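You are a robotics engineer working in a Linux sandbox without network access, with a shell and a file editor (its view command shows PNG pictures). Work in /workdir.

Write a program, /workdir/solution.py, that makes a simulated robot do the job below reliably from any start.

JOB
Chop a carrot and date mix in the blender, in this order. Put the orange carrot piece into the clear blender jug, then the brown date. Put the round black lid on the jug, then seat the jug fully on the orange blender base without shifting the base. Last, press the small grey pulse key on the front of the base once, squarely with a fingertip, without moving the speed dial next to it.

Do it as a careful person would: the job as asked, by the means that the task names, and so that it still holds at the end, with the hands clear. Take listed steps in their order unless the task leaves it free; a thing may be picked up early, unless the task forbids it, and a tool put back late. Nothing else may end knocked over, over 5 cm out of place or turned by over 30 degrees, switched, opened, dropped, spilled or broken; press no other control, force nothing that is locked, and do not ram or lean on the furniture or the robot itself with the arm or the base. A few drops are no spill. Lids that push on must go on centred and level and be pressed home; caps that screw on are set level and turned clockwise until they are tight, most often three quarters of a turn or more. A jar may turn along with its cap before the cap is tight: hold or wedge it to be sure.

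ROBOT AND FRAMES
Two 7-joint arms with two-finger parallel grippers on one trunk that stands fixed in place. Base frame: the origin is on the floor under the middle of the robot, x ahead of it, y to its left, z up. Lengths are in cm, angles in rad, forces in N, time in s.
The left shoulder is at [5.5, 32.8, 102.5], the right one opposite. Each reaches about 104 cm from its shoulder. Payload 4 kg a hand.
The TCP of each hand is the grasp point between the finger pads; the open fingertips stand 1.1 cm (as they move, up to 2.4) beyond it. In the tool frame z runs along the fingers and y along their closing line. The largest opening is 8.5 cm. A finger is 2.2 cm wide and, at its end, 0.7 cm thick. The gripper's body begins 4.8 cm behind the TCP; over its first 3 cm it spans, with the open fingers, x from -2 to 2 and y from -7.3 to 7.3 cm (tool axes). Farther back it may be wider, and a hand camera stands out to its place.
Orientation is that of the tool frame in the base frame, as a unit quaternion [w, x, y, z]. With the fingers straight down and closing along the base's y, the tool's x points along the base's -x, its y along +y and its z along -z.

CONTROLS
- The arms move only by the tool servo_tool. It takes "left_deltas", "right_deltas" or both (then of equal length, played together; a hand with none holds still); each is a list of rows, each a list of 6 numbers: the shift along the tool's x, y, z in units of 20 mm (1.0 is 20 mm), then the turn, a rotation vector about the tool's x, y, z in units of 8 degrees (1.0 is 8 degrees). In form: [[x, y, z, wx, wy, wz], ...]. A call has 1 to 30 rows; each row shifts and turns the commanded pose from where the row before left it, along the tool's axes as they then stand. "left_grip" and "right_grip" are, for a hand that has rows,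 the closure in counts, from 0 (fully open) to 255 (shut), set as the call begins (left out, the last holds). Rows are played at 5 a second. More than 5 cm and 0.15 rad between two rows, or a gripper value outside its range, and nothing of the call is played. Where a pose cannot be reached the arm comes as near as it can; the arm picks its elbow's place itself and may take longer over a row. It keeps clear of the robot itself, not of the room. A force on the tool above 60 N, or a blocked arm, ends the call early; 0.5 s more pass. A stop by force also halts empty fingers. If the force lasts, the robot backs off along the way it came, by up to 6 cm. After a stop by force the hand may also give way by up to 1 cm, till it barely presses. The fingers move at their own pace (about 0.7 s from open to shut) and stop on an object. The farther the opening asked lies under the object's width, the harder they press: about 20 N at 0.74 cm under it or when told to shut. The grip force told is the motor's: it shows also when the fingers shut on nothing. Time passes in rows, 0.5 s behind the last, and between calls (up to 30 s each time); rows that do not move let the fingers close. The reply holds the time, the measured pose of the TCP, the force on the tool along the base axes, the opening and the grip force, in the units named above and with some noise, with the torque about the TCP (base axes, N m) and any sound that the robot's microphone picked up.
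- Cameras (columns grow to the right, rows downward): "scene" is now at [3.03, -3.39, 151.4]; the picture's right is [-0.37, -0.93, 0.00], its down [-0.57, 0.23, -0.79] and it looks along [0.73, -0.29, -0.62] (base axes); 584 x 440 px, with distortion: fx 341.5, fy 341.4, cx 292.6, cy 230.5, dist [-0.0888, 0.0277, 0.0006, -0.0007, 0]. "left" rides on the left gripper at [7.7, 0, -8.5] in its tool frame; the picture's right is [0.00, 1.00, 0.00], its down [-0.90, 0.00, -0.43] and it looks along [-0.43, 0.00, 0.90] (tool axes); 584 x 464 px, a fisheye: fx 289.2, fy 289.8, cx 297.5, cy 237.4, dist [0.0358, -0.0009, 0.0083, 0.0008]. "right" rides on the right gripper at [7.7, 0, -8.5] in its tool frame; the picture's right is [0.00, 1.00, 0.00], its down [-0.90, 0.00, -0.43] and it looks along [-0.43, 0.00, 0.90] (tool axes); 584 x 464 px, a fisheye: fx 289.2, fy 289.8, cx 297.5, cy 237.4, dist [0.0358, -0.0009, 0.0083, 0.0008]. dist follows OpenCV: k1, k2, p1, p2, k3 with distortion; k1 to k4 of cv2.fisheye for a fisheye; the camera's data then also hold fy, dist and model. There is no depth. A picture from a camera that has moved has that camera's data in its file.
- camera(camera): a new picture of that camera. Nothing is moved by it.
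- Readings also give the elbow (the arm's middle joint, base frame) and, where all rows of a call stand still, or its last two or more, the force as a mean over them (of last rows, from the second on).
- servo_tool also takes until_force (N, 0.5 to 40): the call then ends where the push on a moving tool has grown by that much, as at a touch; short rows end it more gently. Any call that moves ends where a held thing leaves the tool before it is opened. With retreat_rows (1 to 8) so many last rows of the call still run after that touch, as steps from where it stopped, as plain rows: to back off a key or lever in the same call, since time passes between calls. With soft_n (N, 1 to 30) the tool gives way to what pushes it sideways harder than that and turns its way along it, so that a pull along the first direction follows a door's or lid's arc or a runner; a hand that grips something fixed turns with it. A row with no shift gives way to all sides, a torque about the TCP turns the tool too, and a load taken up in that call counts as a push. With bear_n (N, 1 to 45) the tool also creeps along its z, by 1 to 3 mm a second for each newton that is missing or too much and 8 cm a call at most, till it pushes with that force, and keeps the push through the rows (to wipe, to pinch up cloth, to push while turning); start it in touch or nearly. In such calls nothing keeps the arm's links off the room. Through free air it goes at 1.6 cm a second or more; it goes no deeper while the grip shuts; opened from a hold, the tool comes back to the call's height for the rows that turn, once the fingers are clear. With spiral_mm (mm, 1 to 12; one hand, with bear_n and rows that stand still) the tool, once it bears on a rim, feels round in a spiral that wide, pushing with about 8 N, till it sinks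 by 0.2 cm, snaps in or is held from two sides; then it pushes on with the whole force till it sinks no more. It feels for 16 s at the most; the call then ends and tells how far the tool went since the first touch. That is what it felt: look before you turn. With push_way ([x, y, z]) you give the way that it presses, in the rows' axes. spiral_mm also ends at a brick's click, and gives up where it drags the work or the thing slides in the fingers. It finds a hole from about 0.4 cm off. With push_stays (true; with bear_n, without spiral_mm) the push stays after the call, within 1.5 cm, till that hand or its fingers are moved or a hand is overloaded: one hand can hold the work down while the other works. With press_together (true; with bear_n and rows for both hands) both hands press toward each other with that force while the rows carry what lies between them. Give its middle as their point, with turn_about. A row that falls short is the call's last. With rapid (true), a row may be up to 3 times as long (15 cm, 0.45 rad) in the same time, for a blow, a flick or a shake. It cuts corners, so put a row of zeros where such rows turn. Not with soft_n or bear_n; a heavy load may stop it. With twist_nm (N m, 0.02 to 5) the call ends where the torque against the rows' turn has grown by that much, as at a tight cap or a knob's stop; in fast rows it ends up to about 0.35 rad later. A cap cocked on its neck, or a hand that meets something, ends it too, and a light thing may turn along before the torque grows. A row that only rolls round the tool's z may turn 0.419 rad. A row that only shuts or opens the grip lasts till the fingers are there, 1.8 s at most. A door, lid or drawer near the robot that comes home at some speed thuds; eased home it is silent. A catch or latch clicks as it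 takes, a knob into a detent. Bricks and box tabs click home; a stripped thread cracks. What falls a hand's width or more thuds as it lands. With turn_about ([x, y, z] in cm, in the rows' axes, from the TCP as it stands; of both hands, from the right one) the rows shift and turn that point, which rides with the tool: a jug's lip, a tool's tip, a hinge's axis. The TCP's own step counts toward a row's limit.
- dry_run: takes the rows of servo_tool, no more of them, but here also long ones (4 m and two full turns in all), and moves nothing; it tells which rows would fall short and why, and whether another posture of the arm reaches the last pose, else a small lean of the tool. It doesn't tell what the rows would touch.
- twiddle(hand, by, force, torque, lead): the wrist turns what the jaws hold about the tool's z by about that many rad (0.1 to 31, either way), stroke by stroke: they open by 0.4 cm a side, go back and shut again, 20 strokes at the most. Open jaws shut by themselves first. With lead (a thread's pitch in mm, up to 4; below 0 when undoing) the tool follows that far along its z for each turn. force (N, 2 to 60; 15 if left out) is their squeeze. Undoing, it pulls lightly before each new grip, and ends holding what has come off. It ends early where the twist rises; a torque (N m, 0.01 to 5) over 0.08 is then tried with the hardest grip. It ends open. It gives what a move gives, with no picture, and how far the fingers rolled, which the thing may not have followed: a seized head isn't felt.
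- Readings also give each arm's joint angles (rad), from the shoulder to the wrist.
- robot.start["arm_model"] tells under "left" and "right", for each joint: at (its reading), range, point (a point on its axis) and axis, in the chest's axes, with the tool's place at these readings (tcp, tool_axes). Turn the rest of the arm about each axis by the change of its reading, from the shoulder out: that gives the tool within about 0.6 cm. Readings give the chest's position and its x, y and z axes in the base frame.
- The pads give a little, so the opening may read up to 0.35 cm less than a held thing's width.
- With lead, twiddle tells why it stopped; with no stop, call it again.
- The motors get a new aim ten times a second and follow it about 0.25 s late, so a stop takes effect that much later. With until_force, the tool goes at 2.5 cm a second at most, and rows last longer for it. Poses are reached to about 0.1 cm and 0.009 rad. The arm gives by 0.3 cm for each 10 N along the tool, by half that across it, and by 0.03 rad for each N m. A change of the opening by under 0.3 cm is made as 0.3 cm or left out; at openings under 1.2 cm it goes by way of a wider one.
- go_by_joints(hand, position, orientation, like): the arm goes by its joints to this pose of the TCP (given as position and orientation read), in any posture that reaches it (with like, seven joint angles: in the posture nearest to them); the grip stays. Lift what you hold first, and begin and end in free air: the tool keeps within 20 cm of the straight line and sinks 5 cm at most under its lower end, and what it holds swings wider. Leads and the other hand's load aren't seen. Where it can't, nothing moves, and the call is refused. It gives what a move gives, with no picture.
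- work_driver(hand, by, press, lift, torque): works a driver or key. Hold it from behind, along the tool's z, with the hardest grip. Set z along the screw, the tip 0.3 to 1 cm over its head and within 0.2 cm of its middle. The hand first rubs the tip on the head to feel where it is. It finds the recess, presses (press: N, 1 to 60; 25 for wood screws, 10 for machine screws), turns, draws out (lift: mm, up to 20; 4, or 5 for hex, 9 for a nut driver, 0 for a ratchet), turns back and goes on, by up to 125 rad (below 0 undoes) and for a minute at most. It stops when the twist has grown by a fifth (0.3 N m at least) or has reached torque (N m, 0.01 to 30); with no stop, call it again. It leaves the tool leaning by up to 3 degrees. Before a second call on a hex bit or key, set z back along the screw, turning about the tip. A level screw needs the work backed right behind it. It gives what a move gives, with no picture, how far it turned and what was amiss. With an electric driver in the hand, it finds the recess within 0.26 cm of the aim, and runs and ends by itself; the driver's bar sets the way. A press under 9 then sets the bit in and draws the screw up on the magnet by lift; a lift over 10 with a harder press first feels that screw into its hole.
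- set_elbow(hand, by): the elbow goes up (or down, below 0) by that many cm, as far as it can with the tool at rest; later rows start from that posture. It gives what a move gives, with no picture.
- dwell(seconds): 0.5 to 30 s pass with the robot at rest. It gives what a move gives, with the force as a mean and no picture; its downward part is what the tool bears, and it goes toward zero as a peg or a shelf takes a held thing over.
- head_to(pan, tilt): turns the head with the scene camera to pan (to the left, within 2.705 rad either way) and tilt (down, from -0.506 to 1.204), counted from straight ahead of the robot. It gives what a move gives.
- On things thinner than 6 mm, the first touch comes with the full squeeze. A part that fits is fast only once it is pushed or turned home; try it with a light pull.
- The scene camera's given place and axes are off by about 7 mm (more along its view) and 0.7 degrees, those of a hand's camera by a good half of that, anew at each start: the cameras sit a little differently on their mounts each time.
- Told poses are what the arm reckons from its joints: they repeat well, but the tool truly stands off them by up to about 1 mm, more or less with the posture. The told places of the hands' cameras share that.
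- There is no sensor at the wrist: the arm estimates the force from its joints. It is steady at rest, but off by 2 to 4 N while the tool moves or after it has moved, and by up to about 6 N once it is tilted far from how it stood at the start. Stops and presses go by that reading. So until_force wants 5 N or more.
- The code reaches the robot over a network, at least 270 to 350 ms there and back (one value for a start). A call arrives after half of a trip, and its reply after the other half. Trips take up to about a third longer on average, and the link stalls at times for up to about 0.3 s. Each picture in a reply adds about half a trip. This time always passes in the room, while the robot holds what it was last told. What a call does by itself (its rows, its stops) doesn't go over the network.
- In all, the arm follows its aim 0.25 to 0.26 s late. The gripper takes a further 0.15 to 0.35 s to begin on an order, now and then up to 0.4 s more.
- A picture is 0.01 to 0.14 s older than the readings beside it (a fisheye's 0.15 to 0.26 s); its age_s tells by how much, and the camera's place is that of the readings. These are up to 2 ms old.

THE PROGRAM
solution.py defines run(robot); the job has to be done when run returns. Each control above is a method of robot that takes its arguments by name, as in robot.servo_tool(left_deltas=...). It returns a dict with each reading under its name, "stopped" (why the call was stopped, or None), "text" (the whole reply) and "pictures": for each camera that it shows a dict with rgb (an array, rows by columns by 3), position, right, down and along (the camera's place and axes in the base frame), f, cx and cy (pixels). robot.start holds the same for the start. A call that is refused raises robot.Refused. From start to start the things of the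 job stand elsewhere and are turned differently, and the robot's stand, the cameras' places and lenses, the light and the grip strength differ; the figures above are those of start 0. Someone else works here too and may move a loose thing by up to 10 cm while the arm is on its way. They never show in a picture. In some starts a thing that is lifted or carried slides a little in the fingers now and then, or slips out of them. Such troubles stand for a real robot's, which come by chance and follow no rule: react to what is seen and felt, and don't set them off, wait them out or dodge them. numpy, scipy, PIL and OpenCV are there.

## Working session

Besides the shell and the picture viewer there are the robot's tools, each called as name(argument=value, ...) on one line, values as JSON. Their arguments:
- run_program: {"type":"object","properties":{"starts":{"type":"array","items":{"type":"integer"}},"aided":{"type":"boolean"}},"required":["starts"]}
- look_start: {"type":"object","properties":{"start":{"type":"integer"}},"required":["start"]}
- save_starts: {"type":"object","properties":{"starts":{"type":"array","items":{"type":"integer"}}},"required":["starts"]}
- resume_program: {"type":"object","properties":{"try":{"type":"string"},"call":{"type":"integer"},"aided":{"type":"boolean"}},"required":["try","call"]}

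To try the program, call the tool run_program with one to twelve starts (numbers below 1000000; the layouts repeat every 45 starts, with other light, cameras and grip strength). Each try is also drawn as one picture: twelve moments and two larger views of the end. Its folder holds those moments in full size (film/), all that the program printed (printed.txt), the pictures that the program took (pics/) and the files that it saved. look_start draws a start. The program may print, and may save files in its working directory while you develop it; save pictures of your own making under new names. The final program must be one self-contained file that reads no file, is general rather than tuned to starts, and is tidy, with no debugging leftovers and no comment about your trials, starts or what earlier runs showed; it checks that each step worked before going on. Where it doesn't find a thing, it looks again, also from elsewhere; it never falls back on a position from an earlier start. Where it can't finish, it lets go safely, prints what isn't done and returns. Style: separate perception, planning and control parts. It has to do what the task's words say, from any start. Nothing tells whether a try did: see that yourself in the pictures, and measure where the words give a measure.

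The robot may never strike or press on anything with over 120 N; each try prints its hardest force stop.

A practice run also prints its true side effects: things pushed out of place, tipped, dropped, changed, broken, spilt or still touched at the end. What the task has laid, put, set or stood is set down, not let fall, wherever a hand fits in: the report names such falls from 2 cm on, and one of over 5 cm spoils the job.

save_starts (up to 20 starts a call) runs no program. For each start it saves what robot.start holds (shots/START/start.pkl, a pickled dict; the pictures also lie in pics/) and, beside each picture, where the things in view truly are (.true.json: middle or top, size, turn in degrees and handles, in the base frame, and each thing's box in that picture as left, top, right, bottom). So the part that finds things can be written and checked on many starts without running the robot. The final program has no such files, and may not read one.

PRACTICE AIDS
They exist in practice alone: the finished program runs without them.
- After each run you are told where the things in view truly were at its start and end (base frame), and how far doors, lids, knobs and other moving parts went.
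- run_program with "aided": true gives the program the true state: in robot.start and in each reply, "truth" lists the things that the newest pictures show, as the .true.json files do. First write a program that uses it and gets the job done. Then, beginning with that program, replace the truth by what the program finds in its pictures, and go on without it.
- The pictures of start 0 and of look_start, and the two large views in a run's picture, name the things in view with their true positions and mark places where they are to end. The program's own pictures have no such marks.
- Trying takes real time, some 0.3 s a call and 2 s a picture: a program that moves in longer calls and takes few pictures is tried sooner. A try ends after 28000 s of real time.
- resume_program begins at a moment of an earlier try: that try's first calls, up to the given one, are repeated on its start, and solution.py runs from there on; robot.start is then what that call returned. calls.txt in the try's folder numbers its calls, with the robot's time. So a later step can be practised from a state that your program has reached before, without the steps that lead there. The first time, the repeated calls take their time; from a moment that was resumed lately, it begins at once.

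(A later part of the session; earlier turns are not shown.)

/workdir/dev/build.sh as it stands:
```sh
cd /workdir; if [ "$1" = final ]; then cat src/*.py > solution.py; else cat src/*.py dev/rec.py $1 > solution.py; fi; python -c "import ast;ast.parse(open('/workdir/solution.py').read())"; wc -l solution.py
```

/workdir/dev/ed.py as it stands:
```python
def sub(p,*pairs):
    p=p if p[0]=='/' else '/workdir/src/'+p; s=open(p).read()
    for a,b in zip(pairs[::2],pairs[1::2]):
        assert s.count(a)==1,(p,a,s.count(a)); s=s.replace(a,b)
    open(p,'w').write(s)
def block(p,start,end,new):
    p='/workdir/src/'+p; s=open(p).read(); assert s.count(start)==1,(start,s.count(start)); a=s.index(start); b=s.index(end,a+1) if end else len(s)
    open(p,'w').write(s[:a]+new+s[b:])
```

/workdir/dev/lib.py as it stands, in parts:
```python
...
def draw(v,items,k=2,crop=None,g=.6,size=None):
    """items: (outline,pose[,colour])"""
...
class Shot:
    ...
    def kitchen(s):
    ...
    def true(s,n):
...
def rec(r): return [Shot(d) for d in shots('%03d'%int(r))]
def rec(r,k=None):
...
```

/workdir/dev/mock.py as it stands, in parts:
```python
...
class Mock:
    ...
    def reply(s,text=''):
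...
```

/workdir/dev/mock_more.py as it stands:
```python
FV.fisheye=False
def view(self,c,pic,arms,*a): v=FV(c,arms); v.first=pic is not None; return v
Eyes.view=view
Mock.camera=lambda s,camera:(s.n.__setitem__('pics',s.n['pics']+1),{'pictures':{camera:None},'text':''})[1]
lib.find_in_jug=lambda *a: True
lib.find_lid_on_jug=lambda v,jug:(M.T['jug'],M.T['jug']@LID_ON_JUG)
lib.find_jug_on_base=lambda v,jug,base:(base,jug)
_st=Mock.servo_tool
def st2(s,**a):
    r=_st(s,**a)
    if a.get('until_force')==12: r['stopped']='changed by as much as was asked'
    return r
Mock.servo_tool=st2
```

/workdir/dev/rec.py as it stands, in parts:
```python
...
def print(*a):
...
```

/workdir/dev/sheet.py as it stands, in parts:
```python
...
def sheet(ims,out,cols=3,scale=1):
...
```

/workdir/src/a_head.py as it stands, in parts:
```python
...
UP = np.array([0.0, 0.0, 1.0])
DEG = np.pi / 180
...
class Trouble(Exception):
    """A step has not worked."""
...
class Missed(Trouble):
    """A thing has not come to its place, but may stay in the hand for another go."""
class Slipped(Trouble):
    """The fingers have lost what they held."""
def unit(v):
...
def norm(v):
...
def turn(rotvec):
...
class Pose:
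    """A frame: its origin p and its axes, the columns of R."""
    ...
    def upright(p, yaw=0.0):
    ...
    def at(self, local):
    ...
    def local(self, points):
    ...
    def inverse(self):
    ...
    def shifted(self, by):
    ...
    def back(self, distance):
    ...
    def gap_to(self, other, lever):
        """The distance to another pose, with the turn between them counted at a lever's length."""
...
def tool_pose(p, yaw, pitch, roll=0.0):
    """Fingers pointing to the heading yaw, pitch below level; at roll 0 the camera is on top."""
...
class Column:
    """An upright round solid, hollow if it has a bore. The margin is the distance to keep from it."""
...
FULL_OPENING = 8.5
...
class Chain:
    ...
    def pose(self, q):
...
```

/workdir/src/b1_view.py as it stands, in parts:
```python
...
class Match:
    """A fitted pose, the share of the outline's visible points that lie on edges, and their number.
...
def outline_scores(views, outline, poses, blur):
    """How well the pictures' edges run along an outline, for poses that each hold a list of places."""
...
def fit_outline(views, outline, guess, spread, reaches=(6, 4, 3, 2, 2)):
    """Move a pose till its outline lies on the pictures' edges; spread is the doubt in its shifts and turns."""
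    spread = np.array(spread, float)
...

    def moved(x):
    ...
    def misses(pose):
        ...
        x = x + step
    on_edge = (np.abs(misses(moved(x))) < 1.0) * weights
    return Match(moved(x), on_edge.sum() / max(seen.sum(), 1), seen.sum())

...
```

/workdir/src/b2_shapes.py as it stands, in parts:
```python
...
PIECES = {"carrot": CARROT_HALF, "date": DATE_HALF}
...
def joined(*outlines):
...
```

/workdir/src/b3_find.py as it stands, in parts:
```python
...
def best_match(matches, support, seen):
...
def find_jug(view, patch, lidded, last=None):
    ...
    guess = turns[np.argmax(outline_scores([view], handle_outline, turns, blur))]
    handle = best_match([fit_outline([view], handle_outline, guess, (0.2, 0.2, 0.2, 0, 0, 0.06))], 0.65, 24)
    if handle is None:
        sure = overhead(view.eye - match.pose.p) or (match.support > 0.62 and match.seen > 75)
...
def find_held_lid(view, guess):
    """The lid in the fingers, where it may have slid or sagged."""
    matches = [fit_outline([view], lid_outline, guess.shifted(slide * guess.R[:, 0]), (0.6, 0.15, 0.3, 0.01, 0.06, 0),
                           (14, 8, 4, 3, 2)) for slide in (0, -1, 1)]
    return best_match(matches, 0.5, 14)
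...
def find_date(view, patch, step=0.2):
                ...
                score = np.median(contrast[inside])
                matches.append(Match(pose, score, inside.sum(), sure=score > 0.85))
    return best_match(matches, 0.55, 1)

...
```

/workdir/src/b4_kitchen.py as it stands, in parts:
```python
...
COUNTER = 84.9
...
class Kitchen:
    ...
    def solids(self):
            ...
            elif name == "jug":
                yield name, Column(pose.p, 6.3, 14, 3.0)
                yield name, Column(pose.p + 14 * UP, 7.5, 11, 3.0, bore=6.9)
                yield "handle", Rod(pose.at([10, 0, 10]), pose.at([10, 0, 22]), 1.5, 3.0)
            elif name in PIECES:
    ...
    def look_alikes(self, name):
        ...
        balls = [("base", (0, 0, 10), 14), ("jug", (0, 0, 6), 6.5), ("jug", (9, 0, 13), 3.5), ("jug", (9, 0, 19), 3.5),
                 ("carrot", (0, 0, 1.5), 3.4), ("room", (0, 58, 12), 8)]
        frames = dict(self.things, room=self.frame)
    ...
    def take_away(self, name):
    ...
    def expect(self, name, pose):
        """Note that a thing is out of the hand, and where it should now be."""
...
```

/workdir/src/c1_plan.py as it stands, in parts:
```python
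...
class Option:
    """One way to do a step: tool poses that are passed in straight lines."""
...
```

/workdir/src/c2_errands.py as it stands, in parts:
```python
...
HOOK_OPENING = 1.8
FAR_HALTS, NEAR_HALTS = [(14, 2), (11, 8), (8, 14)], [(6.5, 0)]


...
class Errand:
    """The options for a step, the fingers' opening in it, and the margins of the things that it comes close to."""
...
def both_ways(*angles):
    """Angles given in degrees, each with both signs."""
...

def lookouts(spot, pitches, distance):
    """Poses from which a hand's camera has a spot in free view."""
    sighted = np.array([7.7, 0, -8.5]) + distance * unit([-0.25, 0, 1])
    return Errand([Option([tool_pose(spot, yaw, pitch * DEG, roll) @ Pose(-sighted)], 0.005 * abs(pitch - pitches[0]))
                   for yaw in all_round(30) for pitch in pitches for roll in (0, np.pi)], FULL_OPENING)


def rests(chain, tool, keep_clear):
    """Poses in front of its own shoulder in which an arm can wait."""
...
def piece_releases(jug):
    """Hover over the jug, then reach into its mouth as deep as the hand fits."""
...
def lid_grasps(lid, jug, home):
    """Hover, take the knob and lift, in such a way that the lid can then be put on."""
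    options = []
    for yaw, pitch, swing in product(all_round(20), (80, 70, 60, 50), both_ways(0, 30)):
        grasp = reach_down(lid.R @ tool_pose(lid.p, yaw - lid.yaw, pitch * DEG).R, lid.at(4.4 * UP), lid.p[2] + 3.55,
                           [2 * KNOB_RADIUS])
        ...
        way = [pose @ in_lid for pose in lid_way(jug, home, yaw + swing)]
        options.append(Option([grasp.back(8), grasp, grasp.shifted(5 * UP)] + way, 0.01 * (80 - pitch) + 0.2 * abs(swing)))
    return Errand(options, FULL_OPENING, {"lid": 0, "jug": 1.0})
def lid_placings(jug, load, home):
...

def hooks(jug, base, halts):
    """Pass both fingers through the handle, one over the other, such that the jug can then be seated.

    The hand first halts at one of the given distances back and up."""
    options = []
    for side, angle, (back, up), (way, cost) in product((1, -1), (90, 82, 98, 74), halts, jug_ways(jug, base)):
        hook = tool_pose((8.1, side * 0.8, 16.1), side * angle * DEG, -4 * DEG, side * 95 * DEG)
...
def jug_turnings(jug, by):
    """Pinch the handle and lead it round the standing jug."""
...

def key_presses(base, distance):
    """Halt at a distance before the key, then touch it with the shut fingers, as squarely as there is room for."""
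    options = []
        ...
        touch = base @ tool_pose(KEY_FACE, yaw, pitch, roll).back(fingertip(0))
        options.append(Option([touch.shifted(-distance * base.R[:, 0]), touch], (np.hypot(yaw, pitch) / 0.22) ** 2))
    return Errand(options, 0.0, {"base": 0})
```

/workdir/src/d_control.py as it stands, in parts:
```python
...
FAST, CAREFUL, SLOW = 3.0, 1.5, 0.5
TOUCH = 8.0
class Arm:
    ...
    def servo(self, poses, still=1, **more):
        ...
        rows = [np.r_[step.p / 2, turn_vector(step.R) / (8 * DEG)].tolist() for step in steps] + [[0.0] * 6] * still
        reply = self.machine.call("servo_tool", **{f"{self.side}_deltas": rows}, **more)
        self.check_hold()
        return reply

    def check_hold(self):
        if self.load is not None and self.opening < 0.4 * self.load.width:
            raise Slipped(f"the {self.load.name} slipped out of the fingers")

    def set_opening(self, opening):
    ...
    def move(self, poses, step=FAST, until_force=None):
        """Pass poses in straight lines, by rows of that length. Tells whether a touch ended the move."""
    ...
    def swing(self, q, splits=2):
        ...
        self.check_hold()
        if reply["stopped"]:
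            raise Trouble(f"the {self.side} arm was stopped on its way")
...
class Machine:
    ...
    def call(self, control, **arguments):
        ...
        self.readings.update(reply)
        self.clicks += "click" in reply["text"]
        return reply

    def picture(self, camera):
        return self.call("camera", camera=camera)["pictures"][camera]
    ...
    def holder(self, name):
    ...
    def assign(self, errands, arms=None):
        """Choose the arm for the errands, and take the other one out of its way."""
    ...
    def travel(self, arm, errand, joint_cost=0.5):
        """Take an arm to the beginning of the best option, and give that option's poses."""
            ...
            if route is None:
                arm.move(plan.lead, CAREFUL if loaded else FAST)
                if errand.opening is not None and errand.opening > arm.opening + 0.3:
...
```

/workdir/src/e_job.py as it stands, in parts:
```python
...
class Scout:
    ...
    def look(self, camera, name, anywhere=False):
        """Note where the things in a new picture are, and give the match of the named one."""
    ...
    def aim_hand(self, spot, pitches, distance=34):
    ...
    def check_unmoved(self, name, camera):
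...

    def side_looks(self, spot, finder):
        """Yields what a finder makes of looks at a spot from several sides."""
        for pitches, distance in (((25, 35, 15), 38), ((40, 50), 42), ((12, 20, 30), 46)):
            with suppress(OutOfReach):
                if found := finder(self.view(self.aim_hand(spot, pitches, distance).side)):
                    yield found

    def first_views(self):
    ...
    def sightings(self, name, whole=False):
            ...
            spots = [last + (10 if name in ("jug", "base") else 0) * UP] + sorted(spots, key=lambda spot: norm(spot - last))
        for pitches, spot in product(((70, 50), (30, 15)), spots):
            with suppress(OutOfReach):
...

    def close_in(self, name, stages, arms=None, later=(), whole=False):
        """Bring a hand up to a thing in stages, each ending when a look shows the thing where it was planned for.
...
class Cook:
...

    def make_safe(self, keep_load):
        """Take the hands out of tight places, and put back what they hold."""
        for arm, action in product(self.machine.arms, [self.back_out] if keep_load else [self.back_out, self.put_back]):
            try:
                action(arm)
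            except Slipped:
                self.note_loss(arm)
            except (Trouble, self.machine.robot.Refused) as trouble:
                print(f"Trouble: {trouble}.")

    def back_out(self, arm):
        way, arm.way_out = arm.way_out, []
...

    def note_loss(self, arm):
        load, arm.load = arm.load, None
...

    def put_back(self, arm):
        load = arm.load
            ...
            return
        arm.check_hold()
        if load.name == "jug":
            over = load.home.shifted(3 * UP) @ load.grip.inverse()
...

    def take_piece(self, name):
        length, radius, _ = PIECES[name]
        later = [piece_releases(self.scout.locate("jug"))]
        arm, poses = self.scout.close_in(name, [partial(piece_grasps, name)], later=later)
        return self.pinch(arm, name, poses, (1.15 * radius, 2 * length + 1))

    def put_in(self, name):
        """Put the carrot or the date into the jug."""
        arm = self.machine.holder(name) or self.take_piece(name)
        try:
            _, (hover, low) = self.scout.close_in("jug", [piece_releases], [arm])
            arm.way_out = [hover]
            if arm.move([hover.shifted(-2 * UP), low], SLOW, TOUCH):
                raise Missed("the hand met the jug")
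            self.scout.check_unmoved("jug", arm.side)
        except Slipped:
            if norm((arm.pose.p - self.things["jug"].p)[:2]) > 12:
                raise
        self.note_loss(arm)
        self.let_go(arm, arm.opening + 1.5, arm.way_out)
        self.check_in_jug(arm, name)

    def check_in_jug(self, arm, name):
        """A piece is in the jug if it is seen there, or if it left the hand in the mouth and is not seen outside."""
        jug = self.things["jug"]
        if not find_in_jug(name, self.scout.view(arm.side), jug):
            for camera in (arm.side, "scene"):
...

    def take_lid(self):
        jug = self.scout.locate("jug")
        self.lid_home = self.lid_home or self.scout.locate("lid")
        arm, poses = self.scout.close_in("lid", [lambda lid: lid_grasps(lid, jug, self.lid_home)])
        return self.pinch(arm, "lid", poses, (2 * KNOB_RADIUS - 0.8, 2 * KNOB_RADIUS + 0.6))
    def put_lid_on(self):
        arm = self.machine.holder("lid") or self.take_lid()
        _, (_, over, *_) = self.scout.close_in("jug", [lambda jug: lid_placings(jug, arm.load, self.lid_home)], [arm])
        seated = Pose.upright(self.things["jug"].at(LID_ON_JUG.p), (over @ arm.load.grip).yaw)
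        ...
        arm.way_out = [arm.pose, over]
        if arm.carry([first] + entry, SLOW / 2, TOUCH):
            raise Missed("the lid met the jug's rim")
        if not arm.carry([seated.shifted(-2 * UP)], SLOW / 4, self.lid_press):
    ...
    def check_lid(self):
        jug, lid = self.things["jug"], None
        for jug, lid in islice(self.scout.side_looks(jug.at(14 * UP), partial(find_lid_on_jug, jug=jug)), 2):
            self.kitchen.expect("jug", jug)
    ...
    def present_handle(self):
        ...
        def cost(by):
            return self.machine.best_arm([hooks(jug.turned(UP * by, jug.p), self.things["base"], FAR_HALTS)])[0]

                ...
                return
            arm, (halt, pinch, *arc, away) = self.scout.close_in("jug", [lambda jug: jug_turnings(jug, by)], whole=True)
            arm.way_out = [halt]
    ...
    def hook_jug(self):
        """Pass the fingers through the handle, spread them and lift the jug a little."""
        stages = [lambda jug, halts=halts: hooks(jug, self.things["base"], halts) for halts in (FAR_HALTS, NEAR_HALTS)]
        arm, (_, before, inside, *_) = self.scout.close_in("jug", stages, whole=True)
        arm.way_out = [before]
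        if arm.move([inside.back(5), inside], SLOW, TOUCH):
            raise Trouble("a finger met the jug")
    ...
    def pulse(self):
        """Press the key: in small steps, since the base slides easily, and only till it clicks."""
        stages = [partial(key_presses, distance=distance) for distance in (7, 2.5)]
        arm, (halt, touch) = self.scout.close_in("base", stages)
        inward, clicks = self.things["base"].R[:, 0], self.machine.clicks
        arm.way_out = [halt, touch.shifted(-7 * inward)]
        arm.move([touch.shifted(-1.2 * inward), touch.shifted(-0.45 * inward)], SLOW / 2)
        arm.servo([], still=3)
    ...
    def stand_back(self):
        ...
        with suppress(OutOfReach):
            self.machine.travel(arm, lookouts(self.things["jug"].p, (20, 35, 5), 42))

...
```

```bash
cd /workdir/dev && cat > /tmp/e.py <<'EOF'
from ed import *
sub('b3_find.py','''                matches.append(Match(pose, score, inside.sum(), sure=score > 0.85))
    return best_match(matches, 0.55, 1)''','''                matches.append(Match(pose, score, inside.sum(), sure=score > 0.85 and unit(view.eye - pose.p)[2] > 0.52))
    return best_match(matches, 0.7, 1)''')
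sub('b4_kitchen.py','("room", (0, 58, 12), 8)','("room", (-2, 59, 15), 8)')
sub('b1_view.py','''    on_edge = (np.abs(misses(moved(x))) < 1.0) * weights
''','''    pixels_per_cm = np.concatenate([view.focal[0] / norm(moved(x).at(edges.points) - view.eye)
                                    for view, edges in zip(views, outlines)])
    on_edge = (np.abs(misses(moved(x))) < np.maximum(1, 0.1 * pixels_per_cm)) * weights
''')
EOF
PYTHONPATH=. python /tmp/e.py; export OMP_NUM_THREADS=1; python t10.py 17 18 19 | tail -1; cat > t11.py <<'EOF'
from lib import *
for d in map(int,sys.argv[1:]):
  for f in glob.glob('/workdir/runs/%03d_*'%d):
    k=f.split('start')[1]; last=None
    for i,s in enumerate(rec(d,k)):
        if s.frame is None or 'blender jar' not in s.T or s.T['blender jar']['tilt']>3: continue
        v=s.view; J=s.true('jug')
        if s.cam=='scene' or (last is not None and norm(last-v.eye)<1): continue
        last=v.eye
        h=fit_outline([v],handle_outline,J,(.3,.3,.3,0,0,.06))
        if h.seen<10: continue
        turns=[J@Pose.upright(np.zeros(3),a) for a in np.arange(18,345,3)*DEG]
        blur=np.clip(0.25*v.focal[0]/norm(J.p+16*UP-v.eye),1.2,5)
        g=turns[np.argmax(outline_scores([v],handle_outline,turns,blur))]; w=fit_outline([v],handle_outline,g,(.2,.2,.2,0,0,.06))
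        print(f'{d}:{k}:{i}',s.step[:6],J.local(v.eye).round(),'true %.2f n%d  false %.2f n%d'%(h.support,h.seen,w.support,w.seen))
EOF
python t11.py 18 19 | awk 'NR%1==0' | head -70
```

```text
[('s43r', 57, 0.96, [-13.0, 10.0], ''), ('17:1:30l', 49, 1.06, [-24.0, 8.0], '')]
18:2:4 carrot [-0.  5. 43.] true 0.86 n44  false 0.26 n38
18:2:6 date [-27. -32.  18.] true 0.88 n17  false 0.43 n25
18:2:7 date [-3.  5. 43.] true 0.87 n48  false 0.43 n21
18:2:10 put_li [-21. -18.  47.] true 0.94 n46  false 0.11 n44
18:1:7 carrot [ 1.  5. 42.] true 0.89 n44  false 0.29 n31
19:2:4 carrot [-0.  5. 43.] true 0.85 n46  false 0.48 n17
19:2:5 carrot [-0.  5. 32.] true 0.76 n48  false 0.50 n45
19:2:6 carrot [ 0.  5. 43.] true 0.88 n44  false 0.25 n32
19:2:7 date [-27. -32.  18.] true 0.88 n17  false 0.48 n25
19:2:8 date [-2.  4. 43.] true 0.85 n48  false 0.22 n48
19:2:9 date [-2.  4. 32.] true 0.73 n41  false 0.14 n37
19:2:10 date [-2.  4. 43.] true 0.85 n47  false 0.31 n41
19:2:14 put_li [-22. -17.  47.] true 0.97 n36  false 0.23 n44
19:2:15 put_li [-1.  4. 47.] true 0.01 n43  false 0.23 n16
19:2:18 put_li [ 14. -26.  39.] true 1.00 n48  false 0.55 n48
19:2:19 put_li [ 11. -22.  49.] true 0.96 n48  false 0.47 n48
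19:2:20 seat_j [ 19. -21.  16.] true 0.77 n48  false 0.38 n48
19:2:21 seat_j [ 19. -13.  14.] true 0.71 n48  false 0.24 n48
19:2:23 seat_j [ 14. -24.  30.] true 1.00 n48  false 0.35 n48
19:2:24 seat_j [ 20. -20.  16.] true 0.62 n48  false 0.26 n48
19:2:25 seat_j [-11. -10.  37.] true 0.00 n35  false 0.46 n36
19:2:26 seat_j [ 20. -20.  16.] true 0.65 n48  false 0.24 n48
19:2:29 seat_j [ 2. -3. 44.] true 0.34 n36  false 0.15 n26
19:2:30 seat_j [ 20. -20.  16.] true 0.67 n48  false 0.34 n48
19:2:31 seat_j [-11. -10.  37.] true 0.00 n35  false 0.40 n35
19:2:32 seat_j [ 20. -20.  16.] true 0.71 n48  false 0.32 n48
19:2:35 seat_j [ 2. -3. 44.] true 0.36 n36  false 0.14 n26
19:2:36 seat_j [ 20. -20.  16.] true 0.65 n48  false 0.31 n48
19:2:37 seat_j [-11. -10.  37.] true 0.00 n36  false 0.24 n35
19:2:38 seat_j [ 20. -20.  16.] true 0.71 n48  false 0.31 n48
19:2:40 seat_j [ 19. -13.  15.] true 0.71 n48  false 0.21 n48
19:2:42 seat_j [ 14. -25.  30.] true 1.00 n48  false 0.35 n48
19:2:43 seat_j [ 20. -17.  22.] true 0.92 n48  false 0.37 n48
19:2:44 seat_j [ 18. -13.  15.] true 0.67 n48  false 0.20 n48
19:2:45 seat_j [  0. -31.  23.] true 0.81 n48  false 0.34 n48
19:2:46 seat_j [ 19. -21.  16.] true 0.69 n48  false 0.30 n48
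19:1:8 carrot [-5.  0. 31.] true 0.45 n24  false 0.19 n48
19:1:9 carrot [-5.  0. 42.] true 0.62 n48  false 0.57 n28
19:0:6 carrot [ -3. -11.  36.] true 0.89 n48  false 0.15 n43
19:0:7 carrot [ -3. -11.  27.] true 0.85 n48  false 0.23 n48
19:0:8 carrot [ -4. -11.  36.] true 0.88 n48  false 0.22 n48
19:0:12 date [ -4. -11.  31.] true 0.63 n40  false 0.29 n40
19:0:15 date [  4. -19.  38.] true 1.00 n48  false 0.27 n44
19:0:16 date [ -4. -11.  31.] true 0.67 n40  false 0.25 n44
19:0:20 put_li [-23. -18.  46.] true 0.97 n30  false 0.13 n28
19:0:21 put_li [-2.  4. 47.] true 0.14 n23  false 0.14 n14
19:0:24 put_li [-23. -18.  46.] true 0.97 n31  false 0.27 n32
19:0:25 put_li [-2.  4. 46.] true 0.21 n16  false 0.21 n19
19:0:28 put_li [  8. -35.  28.] true 1.00 n48  false 0.62 n48
19:0:29 put_li [  8. -37.  32.] true 1.00 n48  false 0.75 n48
19:0:30 seat_j [ 10. -23.  16.] true 0.79 n48  false 0.35 n48
19:0:31 seat_j [ 14. -15.  14.] true 0.65 n48  false 0.60 n48
19:0:33 seat_j [ 10. -23.  16.] true 0.77 n48  false 0.45 n11
19:0:34 seat_j [ 14. -15.  14.] true 0.69 n48  false 0.58 n48
19:0:35 seat_j [  6. -27.  30.] true 1.00 n48  false 0.33 n48
19:0:36 seat_j [ 13. -23.  16.] true 0.77 n48  false 0.48 n48
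19:0:37 seat_j [ 15. -15.  14.] true 0.69 n48  false 0.37 n48
19:0:38 seat_j [ 14. -22.  16.] true 0.75 n48  false 0.46 n48
19:0:40 seat_j [  4. -19.  38.] true 0.98 n48  false 0.29 n48
19:0:41 seat_j [ 14. -22.  16.] true 0.75 n48  false 0.34 n48
19:0:42 seat_j [ 15. -15.  14.] true 0.67 n48  false 0.42 n48
19:0:43 seat_j [  5. -27.  23.] true 0.98 n48  false 0.53 n48
19:0:44 seat_j [ 14. -22.  16.] true 0.75 n48  false 0.36 n48
19:0:45 seat_j [ 14. -15.  14.] true 0.71 n48  false 0.44 n48
19:0:46 seat_j [ 14. -22.  16.] true 0.77 n48  false 0.41 n48
19:0:47 seat_j [ 15. -15.  14.] true 0.71 n48  false 0.41 n48
19:0:49 seat_j [  6. -27.  30.] true 1.00 n48  false 0.35 n48
19:0:50 seat_j [ 14. -22.  16.] true 0.77 n48  false 0.32 n48
19:0:51 seat_j [ 15. -15.  14.] true 0.71 n48  false 0.43 n48
19:0:52 seat_j [  5. -27.  23.] true 0.98 n48  false 0.36 n46
```

```bash
cd /workdir/dev && export OMP_NUM_THREADS=1; cat > /tmp/a.py <<'EOF'
from lib import *
ims=[]
for k,i in ((2,20),(2,21),(0,31),(26,20)):
    s=rec(19,k)[i]; v=s.view; J=s.true('jug')
    o=joined(foot_outline,wall_outline,top_outline,handle_outline)
    m=fit_outline([v],o,J,(.5,.5,.3,0,0,.06)); print(J.local(m.pose.p),(m.pose.yaw-J.yaw)/DEG,m.support,[round(fit_outline([v],x,m.pose,(.01,.01,.01,0,0,0)).support,2) for x in (foot_outline,wall_outline,top_outline,handle_outline)])
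    ims.append(draw(v,[(o,m.pose)],k=1.2,g=.8))
sheet(ims,'/tmp/a.png',2)
EOF
PYTHONPATH=. python /tmp/a.py
```

```text
Traceback (most recent call last):
  File "/tmp/a.py", line 1, in <module>
    from lib import *
  File "/workdir/dev/lib.py", line 2, in <module>
    for _f in sorted(glob.glob('/workdir/src/*.py')): exec(compile(open(_f).read(),_f,'exec'))
                                                      ~~~~^^^^^^^^^^^^^^^^^^^^^^^^^^^^^^^^^^^^
  File "/workdir/src/a_head.py", line 12, in <module>
    import cv2
ModuleNotFoundError: No module named 'cv2'
```

View /tmp/a.png

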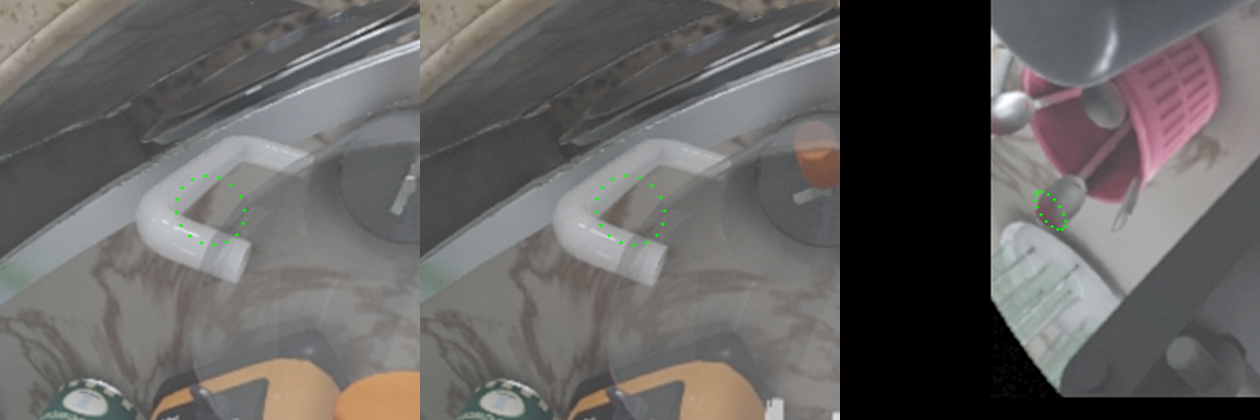

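```bash
cd /workdir/dev && cat > py <<'EOF'
#!/bin/sh
cd /workdir/dev; OMP_NUM_THREADS=1 PYTHONPATH=/workdir/dev:$PYTHONPATH exec python "$@"
EOF
chmod +x py; ./py /tmp/a.py
```

```text
[ 0.22  0.08 -0.07] 2.8904012045981045 0.5405392494930583 [np.float64(0.45), np.float64(0.31), np.float64(0.59), np.float64(0.71)]
[ 0.15  0.13 -0.01] 0.6571875671991748 0.4974912267152955 [np.float64(0.34), np.float64(0.16), np.float64(0.75), np.float64(0.67)]
[ 0.08 -0.01 -0.1 ] -0.6430150467277415 0.6436206076642592 [np.float64(0.69), np.float64(0.43), np.float64(0.7), np.float64(0.6)]
[-0.1  -0.09  0.04] -0.09074932908464384 0.5359923938089166 [np.float64(0.39), np.float64(0.53), np.float64(0.83), np.float64(0.54)]
```

View /tmp/a.png

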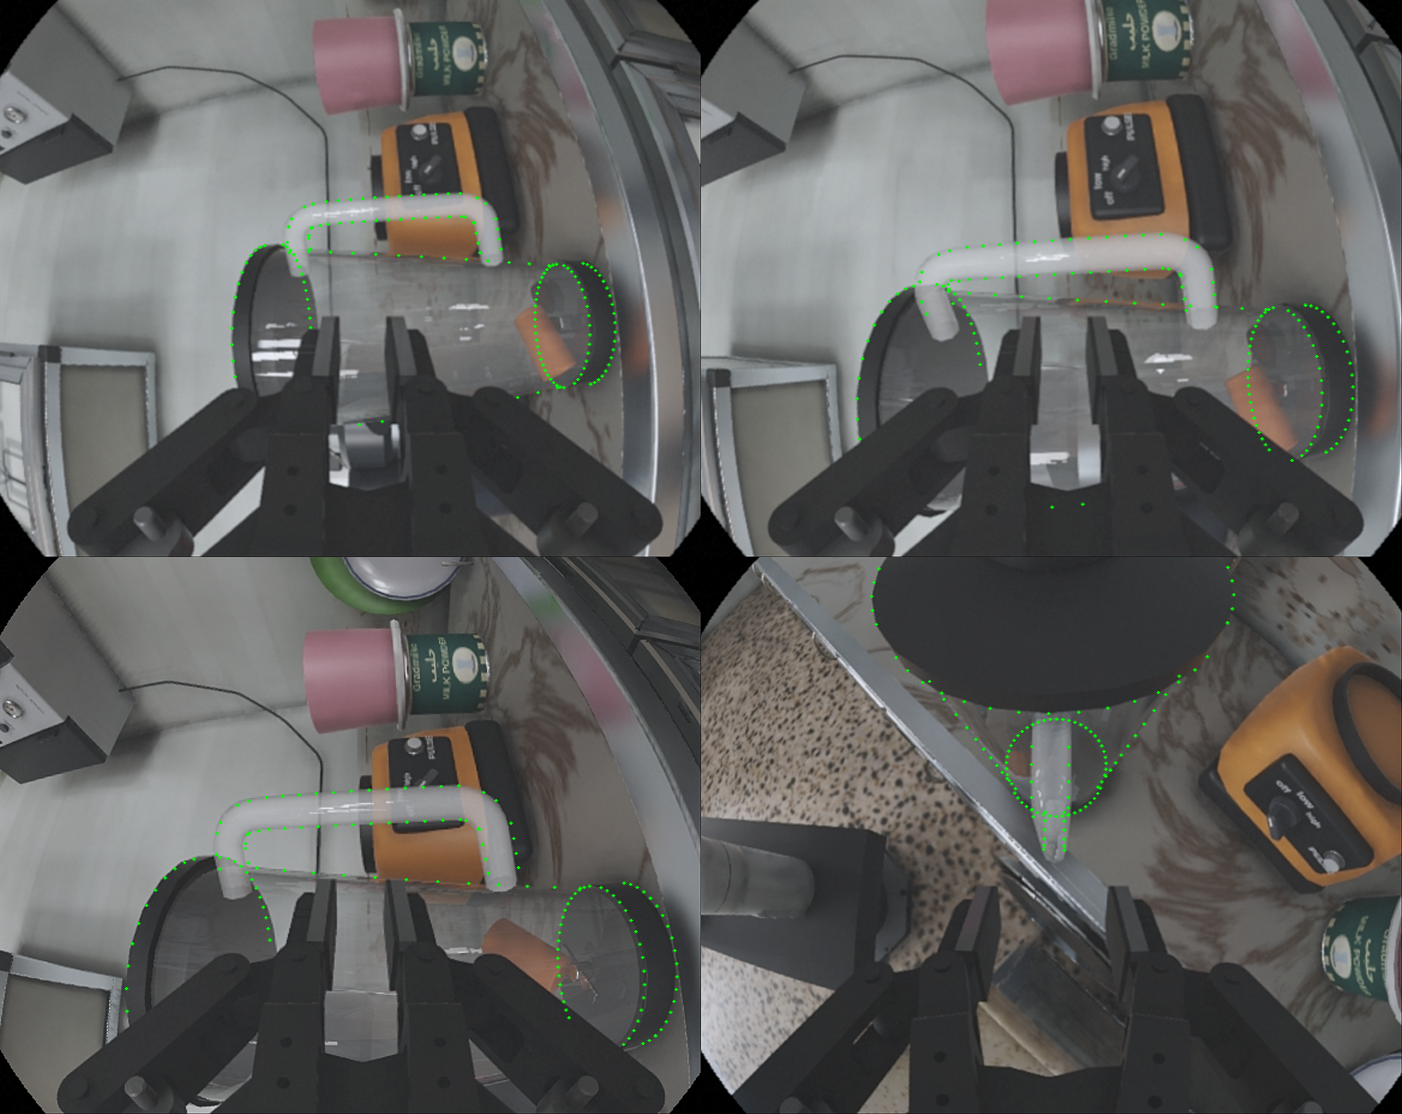

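```bash
cd /workdir/dev && cat > /tmp/e.py <<'EOF'
from ed import *
sub('b3_find.py','''    handle = best_match([fit_outline([view], handle_outline, guess, (0.2, 0.2, 0.2, 0, 0, 0.06))], 0.65, 24)
''','''    support = 0.45 if last and guess.gap_to(last, 10) < 3 else 0.65
    handle = best_match([fit_outline([view], handle_outline, guess, (0.2, 0.2, 0.2, 0, 0, 0.06))], support, 24)
''','''    matches = [fit_outline([view], lid_outline, guess.shifted(slide * guess.R[:, 0]), (0.6, 0.15, 0.3, 0.01, 0.06, 0),
                           (14, 8, 4, 3, 2)) for slide in (0, -1, 1)]''','''    matches = [fit_outline([view], lid_outline, guess.shifted(guess.R @ [along, 0, -down]), (0.6, 0.15, 0.5, 0.01, 0.06, 0),
                           (14, 8, 4, 3, 2)) for along in (0, -1, 1) for down in (0, 1)]''')
sub('b4_kitchen.py','''                yield name, Column(pose.p, 6.3, 14, 3.0)
                yield name, Column(pose.p + 14 * UP, 7.5, 11, 3.0, bore=6.9)
''','''                yield name, Column(pose.p, 5.8, 9, 3.0)
                yield name, Column(pose.p + 9 * UP, 6.7, 9, 3.0, bore=5.9)
                yield name, Column(pose.p + 18 * UP, 7.5, 7, 3.0, bore=6.9)
''')
sub('c2_errands.py','''FAR_HALTS, NEAR_HALTS = [(14, 2), (11, 8), (8, 14)], [(6.5, 0)]
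''','','''def hooks(jug, base, halts):
    """Pass both fingers through the handle, one over the other, such that the jug can then be seated.

    The hand first halts at one of the given distances back and up."""
    options = []
''','''def hooks(jug, base):
    """Halt, then pass both fingers through the handle, one over the other, such that the jug can then be seated."""
    options, halts = [], ((14, 2), (11, 8), (8, 14))
''','''def key_presses(base, distance):
    """Halt at a distance before the key,''','''def key_presses(base):
    """Halt before the key,''','touch.shifted(-distance * base.R[:, 0])','touch.shifted(-7 * base.R[:, 0])',
'lid.p[2] + 3.55','lid.p[2] + 3.2','(80, 70, 60, 50), both_ways(0, 30)','(85, 72, 60, 50), both_ways(0, 30)','0.01 * (80 - pitch)','0.01 * (85 - pitch)')
block('c2_errands.py','def lookouts(','def rests(','''def lookouts(spot, pitches, distance):
    """Poses from which a hand's camera has a spot in free view, looking down by one of these pitches."""
    sight = Pose(np.array([7.7, 0, -8.5]), turn([0, -14 * DEG, 0])).back(-distance)
    return Errand([Option([tool_pose(spot, yaw, pitch * DEG, roll) @ sight.inverse()], 0.005 * abs(pitch - pitches[0]))
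                   for yaw in all_round(30) for pitch in pitches for roll in (0, np.pi)], FULL_OPENING)


''')
sub('d_control.py','''        reply = self.machine.call("servo_tool", **{f"{self.side}_deltas": rows}, **more)
        self.check_hold()
        return reply

    def check_hold(self):
        if self.load is not None and self.opening < 0.4 * self.load.width:
            raise Slipped(f"the {self.load.name} slipped out of the fingers")
''','''        return self.machine.call("servo_tool", **{f"{self.side}_deltas": rows}, **more)

    def unload(self):
        """Note that the load has left the hand and should be somewhere below it."""
        load, self.load = self.load, None
        self.machine.kitchen.expect(load.name, Pose(np.r_[self.pose.p[:2], COUNTER]))
        return load

    def check_hold(self):
        if self.load is not None and self.opening < 0.4 * self.load.width:
            raise Slipped(f"the {self.unload().name} slipped out of the fingers")
''','''        self.check_hold()
        if reply["stopped"]:''','''        if reply["stopped"]:''','''        self.clicks += "click" in reply["text"]
''','''        self.clicks += "click" in reply["text"]
        for arm in self.arms:
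            arm.check_hold()
''','arm.move(plan.lead, CAREFUL if loaded else FAST)','arm.move(plan.lead)')
sub('e_job.py','((25, 35, 15), 38), ((40, 50), 42), ((12, 20, 30), 46)','((40, 48, 32), 38), ((55, 62), 42), ((28, 20, 12), 46)',
'product(((70, 50), (30, 15)), spots)','product(((80, 62), (42, 28)), spots)')
block('e_job.py','    def close_in(','# =====','''    def sight(self, arm, name, rough=False):
        """A thing's pose as the arm's own camera now shows it; where a rough one will do, the head may stand in."""
        if match := self.look(arm.side, name):
            self.kitchen.things[name] = match.pose
        return self.kitchen.things[name] if match or (rough and self.look("scene", name)) else None

    def close_in(self, name, errand_for, arms=None, later=(), whole=False, rough=False):
        """Bring a hand to the beginning of an errand, till a look shows the thing where the errand was planned for.

        Gives the arm and the errand's poses, set right by that look."""
        for _ in islice(self.sightings(name, whole), 3):
            arm, thing = None, self.kitchen.things[name]
            for _ in range(6):
                errand = errand_for(thing)
                arm, joint_cost = (arm, 2.0) if arm else (self.machine.assign([errand, *later], arms), 0.5)
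                poses = self.machine.travel(arm, errand, joint_cost)
                seen = self.sight(arm, name, rough)
                if seen is None or (whole and not self.kitchen.handle_seen):
                    break
                if seen.gap_to(thing, 4) < 1.2:
                    return arm, [seen @ thing.inverse() @ pose for pose in poses]
                arm, thing = arm if seen.gap_to(thing, 4) < 4 else None, seen
        raise Trouble(f"the {name} was not found")

    def look_again(self, arm, name, poses):
        """Poses set right by a last look from close by."""
        thing = self.kitchen.things[name]
        seen = self.sight(arm, name)
        if seen is None or seen.gap_to(thing, 4) > 1.5:
            raise Missed(f"the {name} is not where it was")
        return [seen @ thing.inverse() @ pose for pose in poses]


''')
block('e_job.py','    def make_safe(','    def back_out(','''    def make_safe(self, keep_load):
        """Take the hands out of tight places, and put back what they hold."""
        for arm, action in product(self.machine.arms, [self.back_out] if keep_load else [self.back_out, self.put_back]):
            try:
                action(arm)
            except (Trouble, self.machine.robot.Refused) as trouble:
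                print(f"Trouble: {trouble}.")

''')
block('e_job.py','    def note_loss(','    def put_back(','')
sub('e_job.py','''        arm.check_hold()
''','')
block('e_job.py','    def take_piece(','    def take_lid(','''    def take_piece(self, name):
        length, radius, _ = PIECES[name]
        later = [piece_releases(self.scout.locate("jug"))]
        arm, poses = self.scout.close_in(name, partial(piece_grasps, name), later=later)
        return self.pinch(arm, name, poses, (0.6 * radius, 2 * length + 1))

    def put_in(self, name):
        """Put the carrot or the date into the jug."""
        arm = self.machine.holder(name) or self.take_piece(name)
        try:
            _, (hover, low) = self.scout.close_in("jug", piece_releases, [arm], rough=True)
            arm.way_out = [hover]
            if arm.move([low], SLOW, TOUCH):
                raise Missed("the hand met the jug")
            self.scout.check_unmoved("jug", arm.side)
            released = arm.unload()
        except Slipped:
            if norm((arm.pose.p - self.things["jug"].p)[:2]) > 12:
                raise
            released = None
        self.let_go(arm, arm.opening + 1.5, arm.way_out)
        if not (self.scout.sees_in_jug(arm, name) or (released and not self.scout.sees_on_counter(arm, name))):
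            raise Trouble(f"the {name} is not in the jug")
        self.kitchen.take_away(name)

''')
sub('e_job.py','''    def side_looks(self, spot, finder):
        """Yields what a finder makes of looks at a spot from several sides."""
        for pitches, distance in (((40, 48, 32), 38), ((55, 62), 42), ((28, 20, 12), 46)):
            with suppress(OutOfReach):
                if found := finder(self.view(self.aim_hand(spot, pitches, distance).side)):
                    yield found
''','''    def looks(self, spot, finder, pitches=(40, 55, 25), distance=40):
        """Yields what a finder makes of looks at a spot from about these pitches."""
        for pitch in pitches:
            with suppress(OutOfReach):
                if found := finder(self.view(self.aim_hand(spot, (pitch, pitch + 8, pitch - 8), distance).side)):
                    yield found

    def sees_in_jug(self, arm, name):
        jug = self.kitchen.things["jug"]
        finder = partial(find_in_jug, name, jug=jug)
        return finder(self.view(arm.side)) or any(self.looks(jug.at(3 * UP), finder, (72, 50), 42))

    def sees_on_counter(self, arm, name):
        """Whether a piece shows anywhere outside the jug, and still does in a closer look."""
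        if not any(self.look(camera, name, anywhere=True) for camera in ("scene", arm.side)):
            return False
        return any(self.looks(self.kitchen.things[name].p, partial(self.kitchen.spot, name), (80, 55), 28))
''','[lambda lid: lid_grasps(lid, jug, self.lid_home)])','lambda lid: lid_grasps(lid, jug, self.lid_home))',
'[lambda jug: lid_placings(jug, arm.load, self.lid_home)], [arm])','lambda jug: lid_placings(jug, arm.load, self.lid_home), [arm])',
'self.things["base"], FAR_HALTS)])[0]','self.things["base"])])[0]','[lambda jug: jug_turnings(jug, by)], whole','partial(jug_turnings, by=by), whole',
'''        stages = [lambda jug, halts=halts: hooks(jug, self.things["base"], halts) for halts in (FAR_HALTS, NEAR_HALTS)]
        arm, (_, before, inside, *_) = self.scout.close_in("jug", stages, whole=True)
        arm.way_out = [before]
''','''        arm, (halt, before, inside, *_) = self.scout.close_in("jug", lambda jug: hooks(jug, self.things["base"]), whole=True)
        arm.way_out = [halt]
        arm.move([before], CAREFUL)
        before, inside = self.scout.look_again(arm, "jug", [before, inside])
        arm.way_out = [before, halt]
''','''        stages = [partial(key_presses, distance=distance) for distance in (7, 2.5)]
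        arm, (halt, touch) = self.scout.close_in("base", stages)
        inward, clicks = self.things["base"].R[:, 0], self.machine.clicks
        arm.way_out = [halt, touch.shifted(-7 * inward)]
''','''        arm, (halt, touch) = self.scout.close_in("base", key_presses)
        inward, clicks = self.things["base"].R[:, 0], self.machine.clicks
        arm.way_out = [halt]
        arm.move([touch.shifted(-2.5 * inward)], SLOW)
        touch, = self.scout.look_again(arm, "base", [touch])
''','SLOW / 2, TOUCH):\n            raise Missed("the lid met','0.7 * SLOW, TOUCH):\n            raise Missed("the lid met','(20, 35, 5), 42','(30, 45, 15), 42')
EOF
./py /tmp/e.py && ./py mock.py 0 1 2 26 43
```

```text
0 3 Traceback (most recent call last):
  File "/workdir/dev/mock.py", line 87, in <module>
    run(M); print('    ',M.arms,M.n,'t %d cpu %d'%(M.t,time.process_time()-t0),'gap',M.gap,list(M.worst.values()),flush=True)
    ~~~^^^
  File "/workdir/src/e_job.py", line 406, in run
    cook.attempt(step, tries)
    ~~~~~~~~~~~~^^^^^^^^^^^^^
  File "/workdir/dev/mock.py", line 83, in att
    M.cook=self; M.step=getattr(step,'__name__',None) or step.args[0]; _a(self,step,tries); M.arms+=self.machine.arms[0].side[0]
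                                                                       ~~^^^^^^^^^^^^^^^^^
  File "/workdir/src/e_job.py", line 158, in attempt
    return step()
  File "/workdir/src/e_job.py", line 247, in put_in
    if not (self.scout.sees_in_jug(arm, name) or (released and not self.scout.sees_on_counter(arm, name))):
            ~~~~~~~~~~~~~~~~~~~~~~^^^^^^^^^^^
  File "/workdir/src/e_job.py", line 42, in sees_in_jug
    return finder(self.view(arm.side)) or any(self.looks(jug.at(3 * UP), finder, (72, 50), 42))
           ~~~~~~^^^^^^^^^^^^^^^^^^^^^
TypeError: <lambda>() got an unexpected keyword argument 'jug'
```

```bash
cd /workdir/dev && sed -i 's/lib.find_in_jug=lambda \*a: True/lib.find_in_jug=lambda *a,**k: True/' mock_more.py && sed -i 's/scout.side_looks/scout.looks/' ../src/e_job.py && (./py mock.py 0 1 2 & ./py mock.py 26 43 6; wait)
```

```text
0 3 Done.
     lrlrrrr {'servo': 64, 'joints': 8, 'pics': 24} t 217 cpu 11 gap (2.0, 'right', 4, 'pulse') [1.2, 2.8, 0.5, 0.4, 1.9, 0.3]
26 -41 Done.
     lrrrrrr {'servo': 68, 'joints': 11, 'pics': 26} t 230 cpu 21 gap (1.3, 'right', 2, 'carrot') [1.1, 1.6, 0.4, 1.6, 1.6, 0.2]
1 -5 Done.
     lrrrrrr {'servo': 60, 'joints': 5, 'pics': 24} t 205 cpu 11 gap (2.0, 'right', 4, 'pulse') [1.3, 1.0, 0.4, 1.2, 1.8, 0.2]
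43 2 Done.
     lrlrrrr {'servo': 63, 'joints': 7, 'pics': 24} t 207 cpu 10 gap (2.0, 'right', 4, 'pulse') [1.2, 3.1, 0.5, 0.3, 1.9, 0.3]
2 48 Done.
     lllllll {'servo': 61, 'joints': 2, 'pics': 24} t 191 cpu 9 gap (0.9, 'left', 2, 'date') [1.7, 1.7, 0.4, 0.3, 1.5, 0.1]
6 47 Done.
     lllllrr {'servo': 60, 'joints': 5, 'pics': 24} t 204 cpu 9 gap (1.3, 'left', 2, 'carrot') [1.3, 0.4, 0.5, 0.9, 1.9, 0.1]
```

```bash
cd /workdir && sh dev/build.sh
```

```text
2072 solution.py
```

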